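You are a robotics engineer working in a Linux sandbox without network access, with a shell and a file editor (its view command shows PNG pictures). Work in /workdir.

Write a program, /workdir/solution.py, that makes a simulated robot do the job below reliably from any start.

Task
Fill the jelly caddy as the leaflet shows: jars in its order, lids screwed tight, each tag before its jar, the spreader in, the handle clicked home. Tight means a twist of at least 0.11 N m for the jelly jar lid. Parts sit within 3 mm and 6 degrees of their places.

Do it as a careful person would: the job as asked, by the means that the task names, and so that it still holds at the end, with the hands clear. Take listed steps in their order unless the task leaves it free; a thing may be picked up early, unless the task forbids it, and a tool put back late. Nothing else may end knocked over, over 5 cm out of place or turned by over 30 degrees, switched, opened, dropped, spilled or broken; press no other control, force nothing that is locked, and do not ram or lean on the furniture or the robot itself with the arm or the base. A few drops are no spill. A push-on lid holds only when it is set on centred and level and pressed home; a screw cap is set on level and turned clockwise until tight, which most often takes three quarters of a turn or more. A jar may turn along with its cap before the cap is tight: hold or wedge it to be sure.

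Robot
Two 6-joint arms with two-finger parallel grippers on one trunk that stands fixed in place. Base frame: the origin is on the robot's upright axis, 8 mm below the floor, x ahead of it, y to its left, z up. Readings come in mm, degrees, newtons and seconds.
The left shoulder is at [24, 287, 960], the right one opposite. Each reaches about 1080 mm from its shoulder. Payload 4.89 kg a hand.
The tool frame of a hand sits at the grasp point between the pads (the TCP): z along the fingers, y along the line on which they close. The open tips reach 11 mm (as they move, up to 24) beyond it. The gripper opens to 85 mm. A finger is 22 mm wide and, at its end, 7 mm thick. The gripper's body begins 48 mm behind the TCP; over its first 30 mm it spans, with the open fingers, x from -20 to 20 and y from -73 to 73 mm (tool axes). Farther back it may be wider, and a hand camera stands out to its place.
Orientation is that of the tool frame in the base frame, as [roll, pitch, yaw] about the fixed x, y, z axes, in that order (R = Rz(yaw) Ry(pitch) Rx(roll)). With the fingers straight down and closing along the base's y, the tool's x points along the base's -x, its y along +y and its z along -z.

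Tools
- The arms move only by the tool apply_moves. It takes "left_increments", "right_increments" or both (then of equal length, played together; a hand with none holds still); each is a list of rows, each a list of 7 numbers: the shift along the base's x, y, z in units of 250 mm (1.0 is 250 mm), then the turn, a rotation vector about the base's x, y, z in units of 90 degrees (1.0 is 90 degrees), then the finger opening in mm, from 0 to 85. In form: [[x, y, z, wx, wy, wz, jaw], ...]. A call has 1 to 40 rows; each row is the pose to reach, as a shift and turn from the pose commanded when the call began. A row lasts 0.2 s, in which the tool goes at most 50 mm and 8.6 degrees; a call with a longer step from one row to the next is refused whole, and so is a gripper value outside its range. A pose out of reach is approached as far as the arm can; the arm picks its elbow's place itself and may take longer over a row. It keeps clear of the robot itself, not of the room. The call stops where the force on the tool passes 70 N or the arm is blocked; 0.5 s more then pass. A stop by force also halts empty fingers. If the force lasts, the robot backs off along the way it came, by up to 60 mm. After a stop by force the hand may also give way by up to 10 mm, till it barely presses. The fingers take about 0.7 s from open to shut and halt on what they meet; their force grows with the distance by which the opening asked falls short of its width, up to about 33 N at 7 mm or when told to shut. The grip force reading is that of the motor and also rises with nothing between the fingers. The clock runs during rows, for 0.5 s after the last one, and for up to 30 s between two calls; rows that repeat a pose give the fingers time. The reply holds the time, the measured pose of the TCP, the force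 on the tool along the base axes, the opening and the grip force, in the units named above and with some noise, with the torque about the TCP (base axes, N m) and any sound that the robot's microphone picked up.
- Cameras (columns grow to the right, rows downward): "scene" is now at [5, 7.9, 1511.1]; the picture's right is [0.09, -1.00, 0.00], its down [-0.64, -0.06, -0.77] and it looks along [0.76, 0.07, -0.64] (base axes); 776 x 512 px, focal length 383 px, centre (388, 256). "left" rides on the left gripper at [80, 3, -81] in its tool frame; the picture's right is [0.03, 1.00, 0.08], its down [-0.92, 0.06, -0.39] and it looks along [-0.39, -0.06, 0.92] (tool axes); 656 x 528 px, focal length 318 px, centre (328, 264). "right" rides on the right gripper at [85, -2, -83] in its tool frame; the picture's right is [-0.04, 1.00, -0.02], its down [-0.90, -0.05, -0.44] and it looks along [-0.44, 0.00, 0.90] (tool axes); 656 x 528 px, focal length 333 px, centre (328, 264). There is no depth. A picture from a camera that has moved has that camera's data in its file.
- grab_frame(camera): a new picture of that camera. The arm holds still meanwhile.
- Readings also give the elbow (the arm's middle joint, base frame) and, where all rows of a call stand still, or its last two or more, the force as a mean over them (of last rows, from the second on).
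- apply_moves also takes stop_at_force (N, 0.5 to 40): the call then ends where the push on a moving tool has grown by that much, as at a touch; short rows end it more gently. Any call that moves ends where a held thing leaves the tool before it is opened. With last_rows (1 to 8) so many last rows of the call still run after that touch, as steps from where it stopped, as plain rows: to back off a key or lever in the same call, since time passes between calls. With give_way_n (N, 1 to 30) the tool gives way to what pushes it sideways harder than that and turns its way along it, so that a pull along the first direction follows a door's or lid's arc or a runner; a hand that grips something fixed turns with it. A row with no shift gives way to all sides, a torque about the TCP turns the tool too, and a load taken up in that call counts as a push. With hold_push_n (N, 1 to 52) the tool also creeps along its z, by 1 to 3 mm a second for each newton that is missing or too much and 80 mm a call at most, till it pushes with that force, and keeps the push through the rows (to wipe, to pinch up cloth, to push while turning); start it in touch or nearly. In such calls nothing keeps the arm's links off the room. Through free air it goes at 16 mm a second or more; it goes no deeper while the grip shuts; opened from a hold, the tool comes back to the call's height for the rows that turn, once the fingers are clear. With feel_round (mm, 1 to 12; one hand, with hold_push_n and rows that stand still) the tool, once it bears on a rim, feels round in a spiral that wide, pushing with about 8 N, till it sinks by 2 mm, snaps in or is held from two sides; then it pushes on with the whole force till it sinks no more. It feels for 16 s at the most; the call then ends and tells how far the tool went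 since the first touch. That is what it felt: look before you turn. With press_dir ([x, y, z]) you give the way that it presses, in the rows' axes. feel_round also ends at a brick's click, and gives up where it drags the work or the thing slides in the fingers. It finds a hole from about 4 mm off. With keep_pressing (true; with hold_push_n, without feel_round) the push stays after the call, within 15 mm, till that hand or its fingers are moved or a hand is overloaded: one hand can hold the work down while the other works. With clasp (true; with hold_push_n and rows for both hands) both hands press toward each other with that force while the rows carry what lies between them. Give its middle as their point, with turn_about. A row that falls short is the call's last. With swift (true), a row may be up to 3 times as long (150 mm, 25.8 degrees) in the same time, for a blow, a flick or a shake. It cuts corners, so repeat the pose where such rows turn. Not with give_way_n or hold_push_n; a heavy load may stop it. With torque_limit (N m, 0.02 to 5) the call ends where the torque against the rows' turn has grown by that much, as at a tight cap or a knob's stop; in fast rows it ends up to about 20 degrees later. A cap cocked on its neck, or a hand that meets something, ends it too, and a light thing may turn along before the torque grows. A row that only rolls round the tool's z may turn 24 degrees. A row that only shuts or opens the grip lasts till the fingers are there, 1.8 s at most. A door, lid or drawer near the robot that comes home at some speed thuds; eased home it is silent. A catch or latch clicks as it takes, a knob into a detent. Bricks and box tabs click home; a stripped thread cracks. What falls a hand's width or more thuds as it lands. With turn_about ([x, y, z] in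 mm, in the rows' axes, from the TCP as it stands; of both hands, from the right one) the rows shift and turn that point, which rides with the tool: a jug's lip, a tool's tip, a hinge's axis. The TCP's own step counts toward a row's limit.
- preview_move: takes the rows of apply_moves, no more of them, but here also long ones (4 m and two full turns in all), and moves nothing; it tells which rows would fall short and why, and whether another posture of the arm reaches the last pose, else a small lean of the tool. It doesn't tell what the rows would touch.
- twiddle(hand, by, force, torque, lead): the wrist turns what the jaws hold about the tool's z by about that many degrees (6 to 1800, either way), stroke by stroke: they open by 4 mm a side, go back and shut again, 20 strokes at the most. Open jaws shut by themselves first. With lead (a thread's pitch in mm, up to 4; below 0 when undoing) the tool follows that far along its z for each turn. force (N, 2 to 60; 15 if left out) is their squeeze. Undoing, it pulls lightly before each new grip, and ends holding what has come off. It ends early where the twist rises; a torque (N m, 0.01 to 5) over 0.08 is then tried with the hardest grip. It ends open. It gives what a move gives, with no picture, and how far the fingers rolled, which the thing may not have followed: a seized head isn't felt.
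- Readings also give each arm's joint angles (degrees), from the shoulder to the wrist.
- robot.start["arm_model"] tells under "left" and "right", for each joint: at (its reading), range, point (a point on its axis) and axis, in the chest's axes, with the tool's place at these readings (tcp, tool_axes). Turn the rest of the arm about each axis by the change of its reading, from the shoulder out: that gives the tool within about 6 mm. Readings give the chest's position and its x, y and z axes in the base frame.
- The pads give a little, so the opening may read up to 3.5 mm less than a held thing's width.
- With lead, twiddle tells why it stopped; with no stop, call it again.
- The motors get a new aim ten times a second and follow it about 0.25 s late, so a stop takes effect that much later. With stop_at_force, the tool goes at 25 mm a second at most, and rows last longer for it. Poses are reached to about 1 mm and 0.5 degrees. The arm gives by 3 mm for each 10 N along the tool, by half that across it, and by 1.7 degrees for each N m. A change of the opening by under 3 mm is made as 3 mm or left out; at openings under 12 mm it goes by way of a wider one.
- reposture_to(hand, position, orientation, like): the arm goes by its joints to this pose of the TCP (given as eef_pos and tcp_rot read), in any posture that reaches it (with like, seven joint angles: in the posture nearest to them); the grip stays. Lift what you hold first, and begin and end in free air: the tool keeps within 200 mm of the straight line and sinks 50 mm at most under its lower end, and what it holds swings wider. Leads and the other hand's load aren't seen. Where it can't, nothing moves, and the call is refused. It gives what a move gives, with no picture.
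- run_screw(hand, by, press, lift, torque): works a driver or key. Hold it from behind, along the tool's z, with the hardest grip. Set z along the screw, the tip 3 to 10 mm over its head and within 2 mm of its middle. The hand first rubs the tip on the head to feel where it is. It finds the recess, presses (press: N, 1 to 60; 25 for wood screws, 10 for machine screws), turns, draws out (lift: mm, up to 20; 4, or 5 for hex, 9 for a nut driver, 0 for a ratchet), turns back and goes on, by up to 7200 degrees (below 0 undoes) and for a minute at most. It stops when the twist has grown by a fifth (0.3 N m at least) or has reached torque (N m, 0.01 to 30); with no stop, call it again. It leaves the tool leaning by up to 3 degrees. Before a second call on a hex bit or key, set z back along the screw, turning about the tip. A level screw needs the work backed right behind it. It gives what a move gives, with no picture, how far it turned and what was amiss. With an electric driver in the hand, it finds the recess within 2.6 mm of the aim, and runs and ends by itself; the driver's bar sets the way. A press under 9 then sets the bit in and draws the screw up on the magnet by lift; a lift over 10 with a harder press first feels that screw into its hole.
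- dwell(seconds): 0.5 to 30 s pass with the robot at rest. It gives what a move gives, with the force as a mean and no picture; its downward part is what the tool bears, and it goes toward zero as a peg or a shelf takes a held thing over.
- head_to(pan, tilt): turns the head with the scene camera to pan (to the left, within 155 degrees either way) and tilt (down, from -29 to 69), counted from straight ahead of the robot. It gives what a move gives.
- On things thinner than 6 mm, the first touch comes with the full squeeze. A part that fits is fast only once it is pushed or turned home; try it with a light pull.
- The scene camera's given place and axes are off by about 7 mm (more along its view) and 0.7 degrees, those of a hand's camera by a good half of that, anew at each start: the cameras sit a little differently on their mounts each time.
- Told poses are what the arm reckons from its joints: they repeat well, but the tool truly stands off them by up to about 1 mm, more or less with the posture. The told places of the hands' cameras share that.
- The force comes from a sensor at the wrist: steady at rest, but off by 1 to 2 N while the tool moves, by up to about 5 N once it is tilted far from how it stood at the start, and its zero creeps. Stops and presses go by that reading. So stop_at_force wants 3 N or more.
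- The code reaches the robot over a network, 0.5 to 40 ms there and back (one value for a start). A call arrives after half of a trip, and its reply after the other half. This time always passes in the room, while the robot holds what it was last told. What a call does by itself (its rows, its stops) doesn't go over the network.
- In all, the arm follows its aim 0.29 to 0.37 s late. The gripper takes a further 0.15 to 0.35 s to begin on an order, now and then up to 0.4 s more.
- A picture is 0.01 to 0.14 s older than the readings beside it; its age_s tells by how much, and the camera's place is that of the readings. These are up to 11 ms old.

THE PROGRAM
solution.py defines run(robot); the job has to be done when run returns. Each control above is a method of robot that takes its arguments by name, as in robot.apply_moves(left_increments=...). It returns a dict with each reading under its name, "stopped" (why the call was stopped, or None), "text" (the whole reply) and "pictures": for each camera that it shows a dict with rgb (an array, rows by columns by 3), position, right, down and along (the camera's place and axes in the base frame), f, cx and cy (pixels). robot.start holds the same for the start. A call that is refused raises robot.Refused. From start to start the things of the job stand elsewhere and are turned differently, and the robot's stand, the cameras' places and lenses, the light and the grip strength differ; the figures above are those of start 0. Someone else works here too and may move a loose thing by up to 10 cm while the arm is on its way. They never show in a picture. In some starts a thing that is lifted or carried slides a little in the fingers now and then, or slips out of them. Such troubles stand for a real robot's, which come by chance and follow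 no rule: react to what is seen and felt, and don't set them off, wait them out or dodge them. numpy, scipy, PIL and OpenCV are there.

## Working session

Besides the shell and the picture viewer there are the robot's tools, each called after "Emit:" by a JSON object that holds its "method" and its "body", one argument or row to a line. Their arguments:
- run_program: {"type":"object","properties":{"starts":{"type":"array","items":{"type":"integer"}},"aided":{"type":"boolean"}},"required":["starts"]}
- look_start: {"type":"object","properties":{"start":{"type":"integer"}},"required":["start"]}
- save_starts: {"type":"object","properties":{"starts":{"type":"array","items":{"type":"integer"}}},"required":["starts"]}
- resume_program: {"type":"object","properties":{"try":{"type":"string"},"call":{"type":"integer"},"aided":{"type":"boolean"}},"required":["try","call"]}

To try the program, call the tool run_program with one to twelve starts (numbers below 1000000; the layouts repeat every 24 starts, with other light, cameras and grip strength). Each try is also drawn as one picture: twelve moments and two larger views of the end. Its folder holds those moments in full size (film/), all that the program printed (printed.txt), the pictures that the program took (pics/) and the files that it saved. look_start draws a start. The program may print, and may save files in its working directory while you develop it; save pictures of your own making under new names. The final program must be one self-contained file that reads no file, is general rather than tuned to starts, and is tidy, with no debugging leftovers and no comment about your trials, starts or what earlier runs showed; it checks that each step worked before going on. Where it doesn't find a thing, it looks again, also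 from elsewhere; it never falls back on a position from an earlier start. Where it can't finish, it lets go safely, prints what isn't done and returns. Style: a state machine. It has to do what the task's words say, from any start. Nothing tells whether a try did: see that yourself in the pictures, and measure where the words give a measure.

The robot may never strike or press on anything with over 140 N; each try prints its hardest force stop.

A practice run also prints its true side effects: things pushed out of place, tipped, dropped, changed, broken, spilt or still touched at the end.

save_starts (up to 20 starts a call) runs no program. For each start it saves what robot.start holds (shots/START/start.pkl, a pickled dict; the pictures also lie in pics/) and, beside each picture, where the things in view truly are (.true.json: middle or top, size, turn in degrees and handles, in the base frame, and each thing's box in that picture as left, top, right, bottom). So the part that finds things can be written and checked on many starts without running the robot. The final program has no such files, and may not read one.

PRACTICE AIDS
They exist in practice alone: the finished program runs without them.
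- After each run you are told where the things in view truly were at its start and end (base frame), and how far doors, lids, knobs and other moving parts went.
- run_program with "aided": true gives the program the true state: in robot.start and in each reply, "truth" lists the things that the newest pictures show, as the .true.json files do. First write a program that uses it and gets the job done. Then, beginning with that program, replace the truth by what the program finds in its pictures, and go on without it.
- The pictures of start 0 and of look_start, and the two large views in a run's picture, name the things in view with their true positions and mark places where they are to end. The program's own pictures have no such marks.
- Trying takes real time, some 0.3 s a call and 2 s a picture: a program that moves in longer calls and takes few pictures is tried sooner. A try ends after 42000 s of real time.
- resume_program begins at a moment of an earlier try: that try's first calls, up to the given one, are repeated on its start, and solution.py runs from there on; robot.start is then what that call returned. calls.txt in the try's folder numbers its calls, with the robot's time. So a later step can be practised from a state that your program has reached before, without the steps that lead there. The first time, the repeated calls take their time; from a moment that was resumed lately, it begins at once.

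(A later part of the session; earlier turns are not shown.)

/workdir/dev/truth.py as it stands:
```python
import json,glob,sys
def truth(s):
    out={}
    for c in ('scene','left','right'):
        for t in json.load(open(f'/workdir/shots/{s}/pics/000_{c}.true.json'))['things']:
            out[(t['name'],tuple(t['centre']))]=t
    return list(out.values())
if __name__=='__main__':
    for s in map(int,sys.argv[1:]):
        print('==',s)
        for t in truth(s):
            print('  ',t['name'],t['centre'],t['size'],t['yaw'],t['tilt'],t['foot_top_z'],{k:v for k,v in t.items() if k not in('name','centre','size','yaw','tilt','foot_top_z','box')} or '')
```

View /workdir/v/sc0.png

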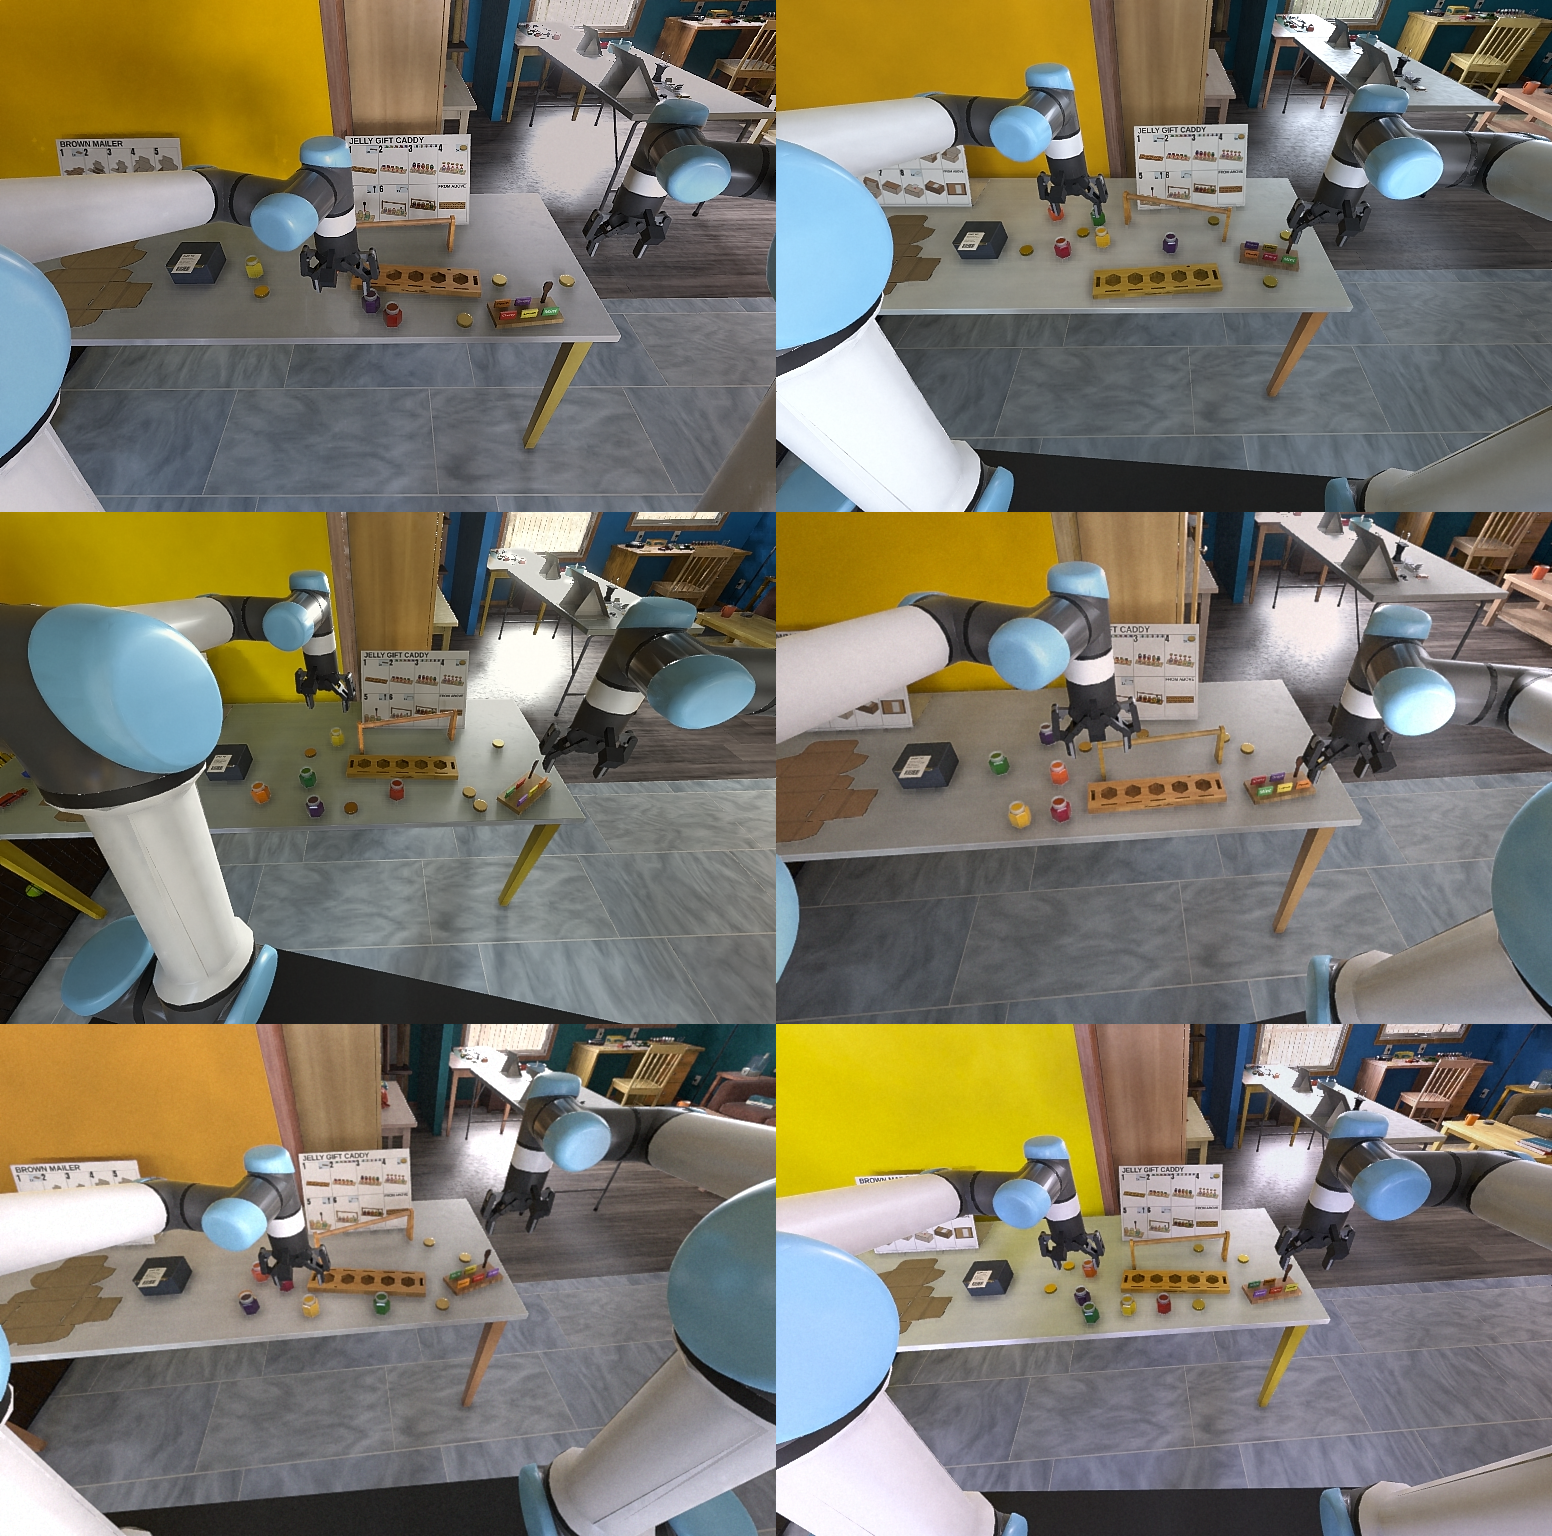

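View /workdir/v/sc1.png

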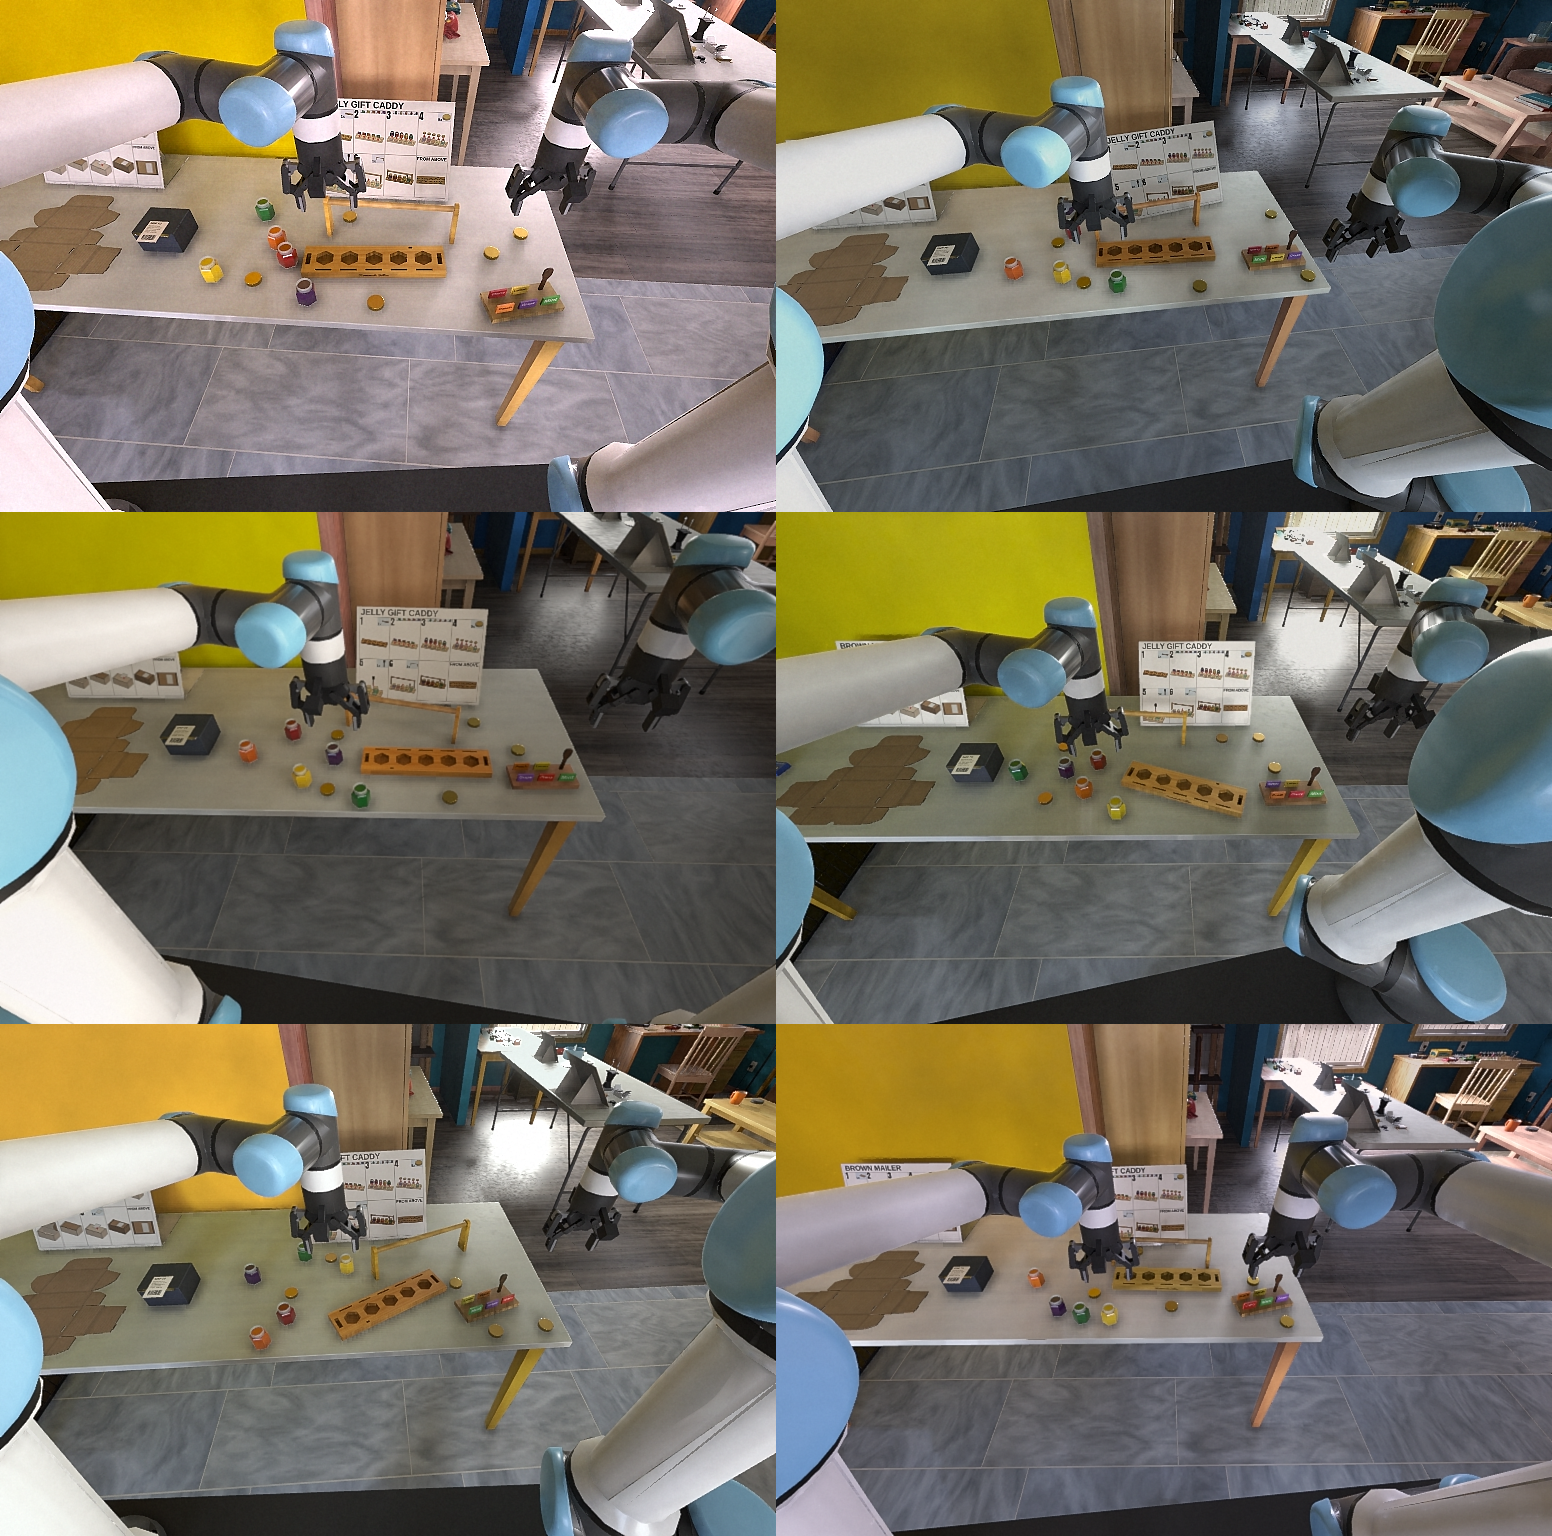

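View /workdir/v/a.png

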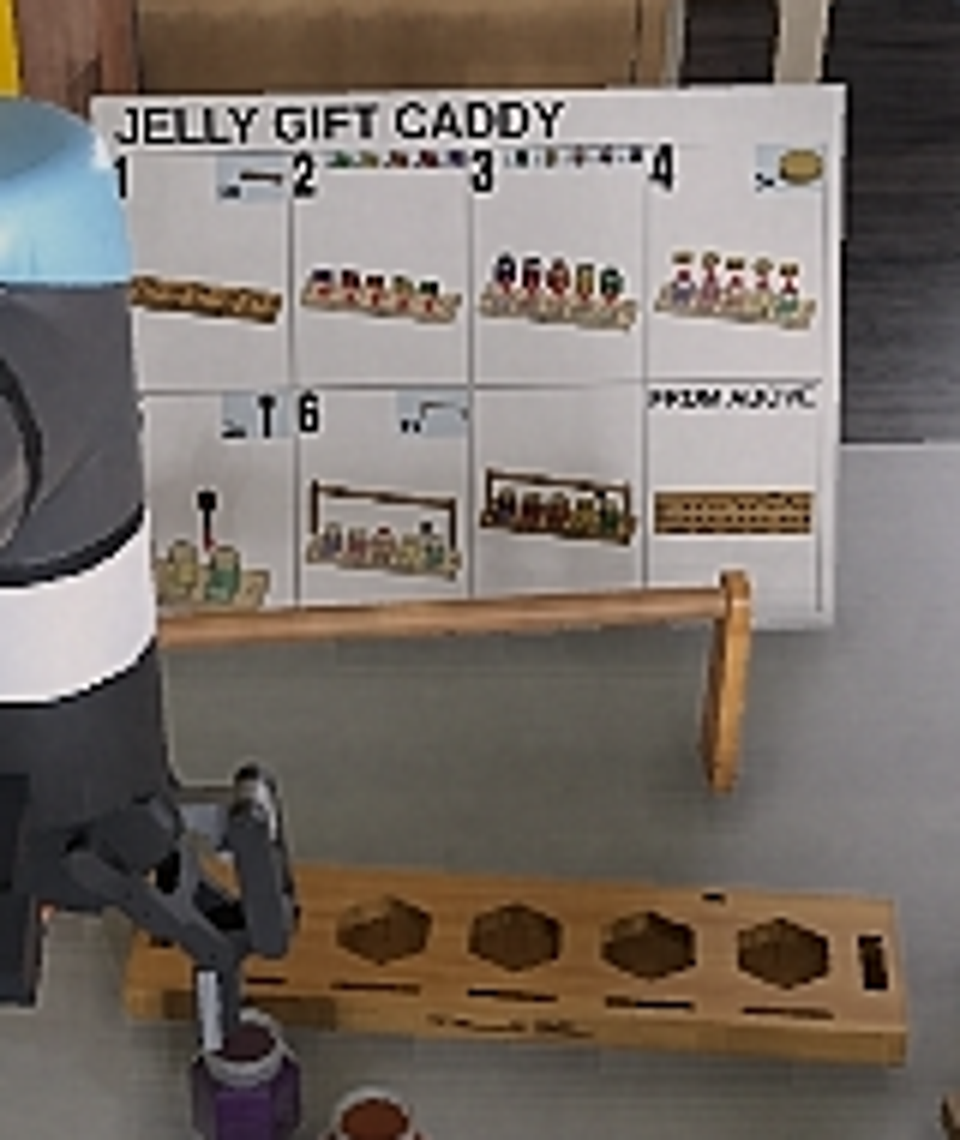

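Emit:
{"method": "look_start", "body": {
  "start": 1
}}

```text
time: 0.0
left_eef_pos: [599.3, 237.2, 1035.5]
left_tcp_rot: [-180.0, 0.0, 180.0]
left_wrist_force: [0.0, 0.0, 0.0]
left_torque: [0.0, 0.0, 0.0]
left_gripper_width: 85.1
left_grip_force: 0.1
left_joint angles: [5.1, 10.1, 0.0, 94.9, 104.9, 90.0, 5.1]
left_elbow: [133.2, 406.0, 1378.2]
right_eef_pos: [543.4, -292.0, 1035.2]
right_tcp_rot: [179.9, 0.1, -180.0]
right_wrist_force: [0.0, 0.0, 0.0]
right_torque: [0.0, 0.0, 0.0]
right_gripper_width: 85.1
right_grip_force: 0.1
right_joint angles: [-0.7, 0.6, 0.0, 105.4, 106.1, 89.9, -0.7]
right_elbow: [65.1, -412.9, 1385.0]
chest position: [0.1, 0.1, 959.9]
chest axes: [[1.0, 0.0001, 0.0], [-0.0001, 1.0, 0.0], [0.0, 0.0, 1.0]]
head pan, tilt: [4.1, 45.3]
pictures: runs/002_start1/pics/000_scene.png, runs/002_start1/pics/000_right.png, runs/002_start1/pics/000_left.png
```

```bash
cd /workdir; python3 dev/truth.py 6 7 8 9 10 11 | grep -v " tag"; python3 -c "
import pickle
for i in range(12):
    s=pickle.load(open(f'shots/{i}/start.pkl','rb'))
    print(i,s['left_eef_pos'],s['right_eef_pos'],s['head pan, tilt'],s['chest position'],s['left_tcp_rot'],s['right_tcp_rot'],[ (p['f'],p['rgb'].shape) for p in s['pictures'].values()])
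"
```

```text
== 6
   jelly caddy [700.0, 5.0, 727.0] [389.0, 100.0, 22.0] -92.0 0 [716.0, 738.0] 
   grape jelly jar [585.0, 178.0, 748.0] [46.0, 53.0, 64.0] 39.0 0 [716.0, 780.0] 
   cherry jelly jar [714.0, 243.0, 748.0] [46.0, 53.0, 64.0] 80.0 0 [716.0, 780.0] 
   peach jelly jar [783.0, 281.0, 748.0] [46.0, 53.0, 64.0] -27.0 0 [716.0, 780.0] 
   lemon jelly jar [670.0, 439.0, 748.0] [46.0, 53.0, 64.0] -121.0 0 [716.0, 780.0] 
   mint jelly jar [911.0, 340.0, 748.0] [46.0, 53.0, 64.0] 131.0 0 [716.0, 780.0] 
   wooden spreader [583.0, -422.0, 768.0] [24.0, 6.0, 92.0] 99.0 0 [722.0, 814.0] 
   jelly jar lid [724.0, -329.0, 722.0] [43.0, 43.0, 12.0] -50.0 0 [716.0, 728.0] 
   jelly jar lid [801.0, -433.0, 722.0] [43.0, 43.0, 12.0] -62.0 0 [716.0, 728.0] 
   jelly jar lid [563.0, 3.0, 722.0] [43.0, 43.0, 12.0] 0.0 0 [716.0, 728.0] 
   jelly jar lid [895.0, 79.0, 722.0] [43.0, 43.0, 12.0] 115.0 0 [716.0, 728.0] 
== 7
   jelly caddy [827.0, -114.0, 732.0] [383.0, 98.0, 22.0] -94.0 0 [721.0, 743.0] 
   grape jelly jar [1104.0, 187.0, 752.0] [45.0, 52.0, 63.0] 178.0 0 [721.0, 784.0] 
   cherry jelly jar [961.0, 157.0, 752.0] [45.0, 52.0, 63.0] -62.0 0 [721.0, 784.0] 
   peach jelly jar [797.0, 328.0, 752.0] [45.0, 52.0, 63.0] 158.0 0 [721.0, 784.0] 
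   lemon jelly jar [759.0, 182.0, 752.0] [45.0, 52.0, 63.0] 36.0 0 [721.0, 784.0] 
   mint jelly jar [695.0, 17.0, 752.0] [45.0, 52.0, 63.0] 64.0 0 [721.0, 784.0] 
   wooden spreader [768.0, -549.0, 772.0] [24.0, 6.0, 90.0] 90.0 0 [727.0, 817.0] 
   jelly jar lid [972.0, -572.0, 727.0] [43.0, 43.0, 12.0] -64.0 0 [721.0, 733.0] 
   jelly jar lid [661.0, -226.0, 727.0] [43.0, 43.0, 12.0] 31.0 0 [721.0, 733.0] 
   jelly jar lid [654.0, -567.0, 727.0] [43.0, 43.0, 12.0] -52.0 0 [721.0, 733.0] 
   jelly jar lid [925.0, 208.0, 727.0] [43.0, 43.0, 12.0] -83.0 0 [721.0, 733.0] 
== 8
   jelly caddy [768.0, 23.0, 737.0] [365.0, 94.0, 21.0] 95.0 0 [727.0, 748.0] 
   grape jelly jar [746.0, 286.0, 757.0] [43.0, 50.0, 60.0] -176.0 0 [727.0, 787.0] 
   cherry jelly jar [835.0, 439.0, 757.0] [43.0, 50.0, 60.0] -147.0 0 [727.0, 787.0] 
   peach jelly jar [725.0, 539.0, 757.0] [43.0, 50.0, 60.0] -130.0 0 [727.0, 787.0] 
   lemon jelly jar [651.0, 353.0, 757.0] [43.0, 50.0, 60.0] 19.0 0 [727.0, 787.0] 
   mint jelly jar [605.0, 179.0, 757.0] [43.0, 50.0, 60.0] 22.0 0 [727.0, 787.0] 
   wooden spreader [784.0, -351.0, 776.0] [22.0, 6.0, 86.0] 98.0 0 [733.0, 819.0] 
   jelly jar lid [857.0, -245.0, 733.0] [41.0, 41.0, 11.0] 63.0 0 [727.0, 738.0] 
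   jelly jar lid [648.0, -51.0, 733.0] [41.0, 41.0, 11.0] 143.0 0 [727.0, 738.0] 
   jelly jar lid [971.0, -117.0, 733.0] [41.0, 41.0, 11.0] -14.0 0 [727.0, 738.0] 
   jelly jar lid [855.0, 305.0, 733.0] [41.0, 41.0, 11.0] 141.0 0 [727.0, 738.0] 
== 9
   jelly caddy [659.0, -201.0, 730.0] [380.0, 97.0, 21.0] -120.0 0 [719.0, 741.0] 
   grape jelly jar [793.0, 155.0, 750.0] [45.0, 52.0, 62.0] 25.0 0 [719.0, 782.0] 
   cherry jelly jar [813.0, 53.0, 750.0] [45.0, 52.0, 62.0] -3.0 0 [719.0, 782.0] 
   peach jelly jar [697.0, 101.0, 750.0] [45.0, 52.0, 62.0] -168.0 0 [719.0, 782.0] 
   lemon jelly jar [603.0, 10.0, 750.0] [45.0, 52.0, 62.0] 110.0 0 [719.0, 782.0] 
   mint jelly jar [810.0, 306.0, 750.0] [45.0, 52.0, 62.0] 64.0 0 [719.0, 782.0] 
   wooden spreader [593.0, -590.0, 770.0] [23.0, 6.0, 90.0] 82.0 0 [725.0, 815.0] 
   jelly jar lid [870.0, -396.0, 725.0] [42.0, 42.0, 12.0] -45.0 0 [719.0, 731.0] 
   jelly jar lid [692.0, -522.0, 725.0] [42.0, 42.0, 12.0] -149.0 0 [719.0, 731.0] 
   jelly jar lid [850.0, -530.0, 725.0] [42.0, 42.0, 12.0] -49.0 0 [719.0, 731.0] 
   jelly jar lid [695.0, 220.0, 725.0] [42.0, 42.0, 12.0] 28.0 0 [719.0, 731.0] 
== 10
   jelly caddy [668.0, -29.0, 731.0] [360.0, 92.0, 20.0] 119.0 0 [721.0, 741.0] 
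   grape jelly jar [782.0, 402.0, 750.0] [42.0, 49.0, 59.0] 103.0 0 [721.0, 780.0] 
   cherry jelly jar [618.0, 267.0, 750.0] [42.0, 49.0, 59.0] 21.0 0 [721.0, 780.0] 
   peach jelly jar [538.0, 322.0, 750.0] [42.0, 49.0, 59.0] 8.0 0 [721.0, 780.0] 
   lemon jelly jar [819.0, 106.0, 750.0] [42.0, 49.0, 59.0] 37.0 0 [721.0, 780.0] 
   mint jelly jar [885.0, 252.0, 750.0] [42.0, 49.0, 59.0] 164.0 0 [721.0, 780.0] 
   wooden spreader [693.0, -364.0, 769.0] [22.0, 6.0, 85.0] 110.0 0 [726.0, 811.0] 
   jelly jar lid [742.0, -242.0, 726.0] [40.0, 40.0, 11.0] 156.0 0 [721.0, 732.0] 
   jelly jar lid [570.0, -468.0, 726.0] [40.0, 40.0, 11.0] -135.0 0 [721.0, 732.0] 
   jelly jar lid [554.0, -322.0, 726.0] [40.0, 40.0, 11.0] 150.0 0 [721.0, 732.0] 
   jelly jar lid [717.0, 273.0, 726.0] [40.0, 40.0, 11.0] -73.0 0 [721.0, 732.0] 
== 11
   jelly caddy [846.0, -81.0, 735.0] [373.0, 96.0, 21.0] -97.0 0 [724.0, 745.0] 
   grape jelly jar [731.0, 276.0, 755.0] [44.0, 51.0, 61.0] 172.0 0 [724.0, 785.0] 
   cherry jelly jar [967.0, 172.0, 755.0] [44.0, 51.0, 61.0] 152.0 0 [724.0, 785.0] 
   peach jelly jar [870.0, 371.0, 755.0] [44.0, 51.0, 61.0] -50.0 0 [724.0, 785.0] 
   lemon jelly jar [682.0, 111.0, 755.0] [44.0, 51.0, 61.0] 139.0 0 [724.0, 785.0] 
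   mint jelly jar [694.0, 199.0, 755.0] [44.0, 51.0, 61.0] 11.0 0 [724.0, 785.0] 
   wooden spreader [749.0, -434.0, 774.0] [23.0, 6.0, 88.0] 101.0 0 [730.0, 818.0] 
   jelly jar lid [720.0, -84.0, 730.0] [42.0, 42.0, 11.0] 180.0 0 [724.0, 735.0] 
   jelly jar lid [625.0, -433.0, 730.0] [42.0, 42.0, 11.0] 132.0 0 [724.0, 735.0] 
   jelly jar lid [816.0, -381.0, 730.0] [42.0, 42.0, 11.0] 118.0 0 [724.0, 735.0] 
   jelly jar lid [801.0, 169.0, 730.0] [42.0, 42.0, 11.0] 1.0 0 [724.0, 735.0] 
0 [539.7, 151.7, 978.6] [659.6, -402.3, 1001.8] [5.0, 40.0] [0.0, -0.1, 960.0] [-180.0, 0.0, 180.0] [-180.0, 0.0, 180.0] [(383.1, (512, 776, 3)), (333.2, (528, 656, 3)), (318.3, (528, 656, 3))]
1 [599.3, 237.2, 1035.5] [543.4, -292.0, 1035.2] [4.1, 45.3] [0.1, 0.1, 959.9] [-180.0, 0.0, 180.0] [179.9, 0.1, -180.0] [(335.7, (512, 776, 3)), (316.1, (528, 656, 3)), (309.0, (528, 656, 3))]
2 [660.6, 305.6, 1051.4] [502.4, -248.9, 1069.7] [10.9, 43.8] [0.1, -0.0, 960.0] [-179.9, 0.0, -179.9] [-180.0, -0.1, -180.0] [(313.5, (512, 776, 3)), (319.1, (528, 656, 3)), (303.0, (528, 656, 3))]
3 [560.2, -10.6, 1056.0] [467.8, -432.4, 1007.3] [-10.5, 43.0] [-0.1, 0.1, 959.9] [180.0, 0.0, -180.0] [180.0, 0.0, 180.0] [(400.6, (512, 776, 3)), (346.3, (528, 656, 3)), (298.8, (528, 656, 3))]
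4 [542.4, 143.8, 985.0] [584.2, -338.9, 1075.4] [-4.4, 43.9] [-0.0, 0.1, 960.0] [180.0, 0.1, -179.9] [180.0, 0.0, 180.0] [(323.0, (512, 776, 3)), (303.4, (528, 656, 3)), (323.3, (528, 656, 3))]
5 [590.2, 226.9, 1019.3] [519.4, -300.4, 1072.1] [-0.1, 43.2] [0.1, -0.0, 960.1] [-180.0, 0.0, -180.0] [180.0, 0.0, 180.0] [(308.1, (512, 776, 3)), (369.8, (528, 656, 3)), (346.8, (528, 656, 3))]
6 [553.9, 86.1, 1052.9] [543.2, -317.6, 1039.8] [-1.9, 46.6] [-0.1, 0.1, 960.0] [180.0, 0.0, -180.0] [-180.0, 0.0, 180.0] [(379.9, (512, 776, 3)), (310.1, (528, 656, 3)), (370.8, (528, 656, 3))]
7 [559.5, 33.2, 1043.7] [465.5, -488.8, 1006.0] [-8.4, 43.6] [-0.1, -0.1, 960.1] [-180.0, 0.0, 180.0] [179.9, -0.1, -179.9] [(343.8, (512, 776, 3)), (301.4, (528, 656, 3)), (348.6, (528, 656, 3))]
8 [558.9, 206.8, 1031.3] [597.7, -332.5, 1054.0] [8.6, 45.4] [0.1, -0.0, 960.0] [-179.9, 0.0, -180.0] [180.0, 0.0, -180.0] [(372.3, (512, 776, 3)), (312.5, (528, 656, 3)), (306.8, (528, 656, 3))]
9 [559.7, 32.2, 1019.8] [468.8, -560.4, 1046.5] [-10.2, 45.0] [-0.0, -0.0, 960.2] [-180.0, 0.0, 180.0] [-179.9, 0.0, 180.0] [(324.1, (512, 776, 3)), (312.1, (528, 656, 3)), (371.7, (528, 656, 3))]
10 [552.3, 95.8, 1043.8] [589.4, -439.2, 1003.5] [-1.6, 45.8] [-0.0, -0.1, 960.0] [180.0, 0.0, -180.0] [-180.0, 0.0, -180.0] [(337.0, (512, 776, 3)), (360.5, (528, 656, 3)), (322.2, (528, 656, 3))]
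11 [554.5, 80.7, 1024.1] [490.1, -272.1, 1066.0] [-4.5, 42.7] [-0.1, -0.1, 960.0] [180.0, 0.0, -180.0] [180.0, 0.0, -180.0] [(328.0, (512, 776, 3)), (308.8, (528, 656, 3)), (316.9, (528, 656, 3))]
```

View /workdir/runs/002_start1/pics/000_right.png

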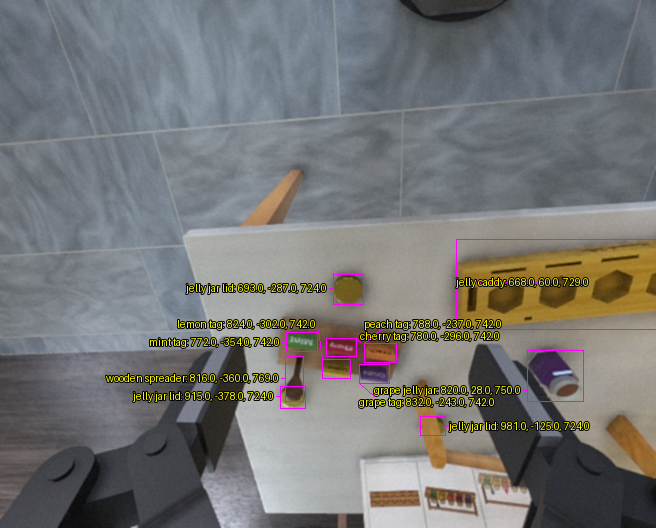

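View /workdir/runs/002_start1/pics/000_left.png

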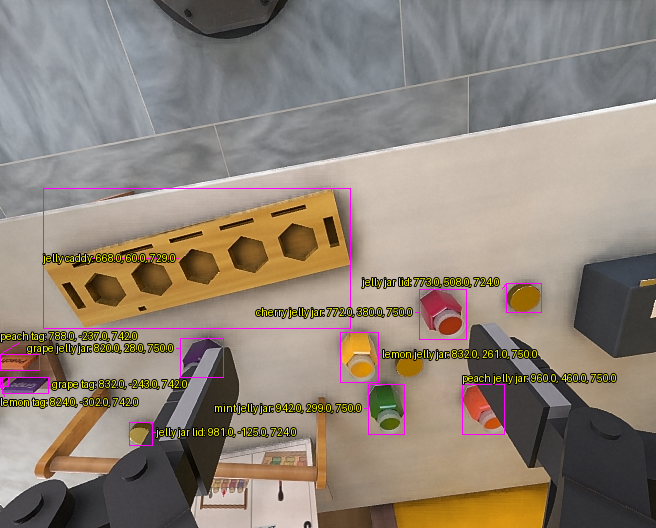

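```bash
cd /workdir; cat > dev/base.py <<'E'
import pickle
import numpy as np
from scipy.spatial.transform import Rotation as Rot

DOWN = np.diag([-1.0, 1.0, -1.0])
def rz(a): return Rot.from_euler('z', a, degrees=True).as_matrix()
def ry(a): return Rot.from_euler('y', a, degrees=True).as_matrix()
def rx(a): return Rot.from_euler('x', a, degrees=True).as_matrix()
def ori(yaw, tilt=0): return rz(yaw) @ ry(-tilt) @ DOWN

class Arm:
    def __init__(s, robot, side):
        s.robot, s.side = robot, side
        s.read(robot.start); s.jaw = 85; s.yaw = 0; s.tilt = 0
        c = robot.start['pictures'][side]
        s.cp = s.R.T @ (c['position'] - s.p)
        s.cR = s.R.T @ np.array([c['right'], c['down'], c['along']]).T
    def read(s, r):
        s.r = r
        s.p = np.array(r[s.side + '_eef_pos'], float)
        s.R = Rot.from_euler('xyz', r[s.side + '_tcp_rot'], degrees=True).as_matrix()
        s.f = np.array(r[s.side + '_wrist_force']); s.w = r[s.side + '_gripper_width']
    def go(s, p, yaw=None, tilt=None, jaw=None, step=40, hold=1, **kw):
        yaw = s.yaw if yaw is None else yaw; tilt = s.tilt if tilt is None else tilt
        jaw = s.jaw if jaw is None else jaw
        p = np.array(p, float)
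        n = int(max(1, np.ceil(np.linalg.norm(p - s.p) / step), np.ceil(np.hypot(yaw - s.yaw, tilt - s.tilt) / 7.5)))
        poses = [(s.p + (p - s.p) * t, ori(s.yaw + (yaw - s.yaw) * t, s.tilt + (tilt - s.tilt) * t)) for t in list(np.arange(1, n + 1) / n) + [1] * hold]
        for i in range(0, len(poses), 40):
            rows = [list((q - s.p) / 250) + list(Rot.from_matrix(R @ s.R.T).as_rotvec(degrees=True) / 90) + [jaw] for q, R in poses[i:i + 40]]
            r = s.robot.apply_moves(**{s.side + '_increments': [[float(v) for v in row] for row in rows]}, **kw)
            s.read(r)
            if r['stopped']: break
        s.yaw, s.tilt, s.jaw = yaw, tilt, jaw
        print(s.side, 'go', p.round(1), yaw, tilt, 'err', (s.p - p).round(2), Rot.from_matrix(s.R @ ori(yaw, tilt).T).as_rotvec(degrees=True).round(2), 'f', s.f, 'w', s.w, r['stopped'], r['time'], list(r.get('pictures', {})))
        return r
    def view(s, target, dist, yaw=0, tilt=0, **kw):
        R = ori(yaw, tilt)
        cam = np.array(target) - dist * (R @ s.cR[:, 2])
        s.go(cam - R @ s.cp, yaw, tilt, hold=2, **kw)
        return s.snap()
    def snap(s, cam=None):
        r = s.robot.grab_frame(camera=cam or s.side)
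        LOG.append(r); return r
LOG = []
def save(): pickle.dump(LOG, open('log.pkl', 'wb'))
E
cat dev/base.py - > solution.py <<'E'

def run(robot):
    L, R = Arm(robot, 'left'), Arm(robot, 'right')
    try:
        r = L.go([450, 650, 1100]); print(r['text']); print(r.keys())
        R.go([450, -700, 1100])
        r = R.snap('scene'); print(r['text']); print(r.keys())
        R.view([1190, 30, 860], 330, 0, 35)
        R.view([1190, 90, 880], 220, 0, 35)
        R.view([1190, -60, 880], 220, 0, 35)
        R.view([1000, 30, 800], 300, 0, 20)
        R.view([821, 6, 754], 300, 0, -10)
        R.view([821, -100, 754], 190, 0, 0)
        R.view([720, -280, 754], 220, 0, 0)
        R.view([720, -280, 770], 220, 0, 30)
    finally:
        save()
E
```

```text
(no output)
```

Emit:
{"method": "run_program", "body": {
  "starts": [0],
  "aided": true
}}

```text
start 0: the program ran to its end; ended at 23 s after 19 calls; force stops 0; side effects: none; picture: runs/003_start0/film.png
truly, at the start (base frame, mm): jelly caddy middle [821.0, 6.0, 744.0], turned -91.0 degrees; grape jelly jar middle [709.0, 123.0, 763.0], turned 5.0 degrees; grape tag middle [738.0, -280.0, 756.0], turned -79.0 degrees; cherry jelly jar middle [666.0, 62.0, 763.0], turned -179.0 degrees; cherry tag middle [685.0, -233.0, 756.0], turned -79.0 degrees; peach jelly jar middle [859.0, 255.0, 763.0], turned -69.0 degrees; peach tag middle [727.0, -224.0, 756.0], turned -79.0 degrees; lemon jelly jar middle [826.0, 487.0, 763.0], turned -63.0 degrees; lemon tag middle [696.0, -288.0, 756.0], turned 101.0 degrees; mint tag middle [707.0, -343.0, 756.0], turned -79.0 degrees; wooden spreader middle [748.0, -335.0, 782.0], turned 101.0 degrees; jelly jar lid middle [838.0, -236.0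, 739.0], turned 167.0 degrees; jelly jar lid middle [679.0, -125.0, 739.0], turned -109.0 degrees; jelly jar lid middle [849.0, -429.0, 739.0], turned -15.0 degrees; jelly jar lid middle [746.0, 441.0, 739.0], turned 54.0 degrees; jelly jar lid middle [977.0, 319.0, 739.0], turned 37.0 degrees
truly, at the end (base frame, mm): jelly caddy middle [821.0, 6.0, 744.0], turned -91.0 degrees; grape jelly jar middle [709.0, 123.0, 763.0], turned 5.0 degrees; grape tag middle [738.0, -280.0, 756.0], turned -79.0 degrees; cherry jelly jar middle [666.0, 62.0, 763.0], turned -179.0 degrees; cherry tag middle [685.0, -233.0, 756.0], turned -79.0 degrees; peach jelly jar middle [859.0, 255.0, 763.0], turned -69.0 degrees; peach tag middle [727.0, -224.0, 756.0], turned -79.0 degrees; lemon jelly jar middle [826.0, 487.0, 763.0], turned -63.0 degrees; lemon tag middle [696.0, -288.0, 756.0], turned 101.0 degrees; mint jelly jar middle [1008.0, 475.0, 763.0], turned 77.0 degrees; mint tag middle [707.0, -343.0, 756.0], turned -79.0 degrees; wooden spreader middle [748.0, -335.0, 782.0], turned 101.0 degrees; jelly jar lid middle [838.0, -236.0, 739.0], turned 167.0 degrees; jelly jar lid middle [679.0, -125.0, 739.0], turned -109.0 degrees; jelly jar lid middle [849.0, -429.0, 739.0], turned -15.0 degrees; jelly jar lid middle [746.0, 441.0, 739.0], turned 54.0 degrees
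left go [ 450.  650. 1100.] 0 0 err [-0.2 -0.2  0.4] [-0.  0. -0.] f [ 0.3  0.1 -0.3] w 85.3 None 3.7 []
time: 3.7
left_eef_pos: [449.8, 649.8, 1100.4]
left_tcp_rot: [-180.0, 0.0, 180.0]
left_wrist_force: [0.3, 0.1, -0.3]
left_torque: [0.0, 0.04, 0.0]
left_gripper_width: 85.3
left_grip_force: 0.1
left_joint angles: [-47.8, -7.8, 0.0, 103.5, 95.6, 90.0, -47.7]
left_elbow: [25.9, 372.8, 1380.9]
right_eef_pos: [659.5, -402.4, 1001.8]
right_tcp_rot: [-180.0, 0.0, 180.0]
right_wrist_force: [0.2, -0.3, -1.0]
right_torque: [0.05, 0.03, 0.0]
right_gripper_width: 85.3
right_grip_force: 0.0
right_joint angles: [-11.2, 15.4, 0.0, 93.2, 108.7, 90.0, -11.3]
right_elbow: [172.0, -435.1, 1370.0]
left joints allow a turn about the tool's z of: [120.0, -220.0]
chest position: [0.0, -0.1, 960.0]
chest axes: [[1.0, 0.0001, 0.0], [-0.0001, 1.0, 0.0001], [0.0, -0.0001, 1.0]]
head pan, tilt: [5.0, 40.0]
dict_keys(['stopped', 'text', 'time', 'left_eef_pos', 'left_tcp_rot', 'left_wrist_force', 'left_torque', 'left_gripper_width', 'left_grip_force', 'left_joint angles', 'left_elbow', 'right_eef_pos', 'right_tcp_rot', 'right_wrist_force', 'right_torque', 'right_gripper_width', 'right_grip_force', 'right_joint angles', 'right_elbow', "left joints allow a turn about the tool's z of", 'chest position', 'chest axes', 'head pan, tilt', 'truth', 'pictures'])
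right go [ 450. -700. 1100.] 0 0 err [ 0.1 -0.1  0.4] [ 0.1 -0.1  0. ] f [-0.4  0.6 -0.9] w 85.3 None 6.6 []
taken
dict_keys(['stopped', 'text', 'taken', 'truth', 'pictures'])
right go [1018.7   32.6 1001.5] 0 35 err [-37.87 -46.42   5.37] [0.08 2.3  0.06] f [-0.3  1.   0.3] w 85.3 None 12.1 []
right go [1115.    92.4  968.4] 0 35 err [-132.89 -105.05   37.5 ] [0.17 1.8  0.11] f [-0.7  1.   0.2] w 85.3 None 13.0 []
right go [1115.   -57.6  968.4] 0 35 err [-129.69   43.15   36.5 ] [0.17 1.3  0.01] f [-1.  1.  0.] w 85.3 None 13.8 []
right go [892.8  32.5 960.3] 0 20 err [-0.36 -0.65 -0.16] [-0.09 -0.   -0.03] f [-0.5  1.4 -0.9] w 85.3 None 15.6 []
right go [808.3   8.5 946.4] 0 -10 err [16.64  4.65  3.09] [ 0.5  -6.4  -0.06] f [ 0.   0.5 -0.7] w 85.3 None 17.0 []
right go [823.5 -97.7 842.5] 0 0 err [-0.36 -0.67 -0.7 ] [-0.4  0.1 -0.1] f [-0.4  0.8 -0.2] w 85.3 None 18.9 []
right go [ 709.3 -277.7  869.4] 0 0 err [-0.36  0.05 -0.44] [ 0.1  0.1 -0. ] f [ 0.5  1.3 -0.2] w 85.3 None 21.2 []
right go [ 653.  -277.7  864.6] 0 30 err [ 0.32 -0.45  0.9 ] [-0.17 -0.    0.3 ] f [-1.3  1.8 -1.1] w 85.3 None 23.1 []
```

```bash
cd /workdir; ls runs/003_start0 runs/003_start0/pics runs/003_start0/film; cat runs/003_start0/calls.txt | head -8 | cut -c1-300; cat > dev/sheet.py <<'E'
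import sys
from PIL import Image, ImageDraw
def sheet(ims,out,cols=2,scale=1,rot=False,labels=None):
    ims=[Image.open(i) if isinstance(i,str) else (i if isinstance(i,Image.Image) else Image.fromarray(i)) for i in ims]
    if rot: ims=[i.rotate(180) for i in ims]
    ims=[i.resize((int(i.width*scale),int(i.height*scale)),Image.BICUBIC) for i in ims]
    w=max(i.width for i in ims);h=max(i.height for i in ims)
    W=Image.new('RGB',(w*cols,h*((len(ims)+cols-1)//cols)))
    for k,i in enumerate(ims):
        W.paste(i,((k%cols)*w,(k//cols)*h))
        if labels:
            d=ImageDraw.Draw(W); xy=((k%cols)*w+2,(k//cols)*h+2); d.rectangle(d.textbbox(xy,str(labels[k])),fill=(0,0,0)); d.text(xy,str(labels[k]),fill=(255,255,0))
    W.save(out)
if __name__=='__main__':
    sheet(sys.argv[5:],sys.argv[1],int(sys.argv[2]),float(sys.argv[3]),sys.argv[4]=='1',[f.split('/')[-1] for f in sys.argv[5:]])
E
f=(runs/003_start0/pics/*right.png); python3 dev/sheet.py v/a.png 2 1.4 1 ${f[@]: -8:4}; python3 dev/sheet.py v/b.png 2 1.4 1 ${f[@]: -4}
```

```text
runs/003_start0:
calls.txt
film
film.png
log.pkl
pics
printed.txt
solution.py

runs/003_start0/film:
00_0s.png
01_0s.png
02_7s.png
03_7s.png
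04_7s.png
05_7s.png
06_12s.png
07_12s.png
08_19s.png
09_19s.png
10_23s.png
11_23s.png

runs/003_start0/pics:
000_left.json
000_left.png
000_right.json
000_right.png
000_scene.json
000_scene.png
004_scene.json
004_scene.png
007_right.json
007_right.png
009_right.json
009_right.png
011_right.json
011_right.png
013_right.json
013_right.png
015_right.json
015_right.png
018_right.json
018_right.png
020_right.json
020_right.png
022_right.json
022_right.png
1 3.7 s apply_moves
2 6.6 s apply_moves
3 6.6 s grab_frame
4 12.1 s apply_moves
5 12.1 s grab_frame
6 13.0 s apply_moves
7 13.0 s grab_frame
8 13.8 s apply_moves
```

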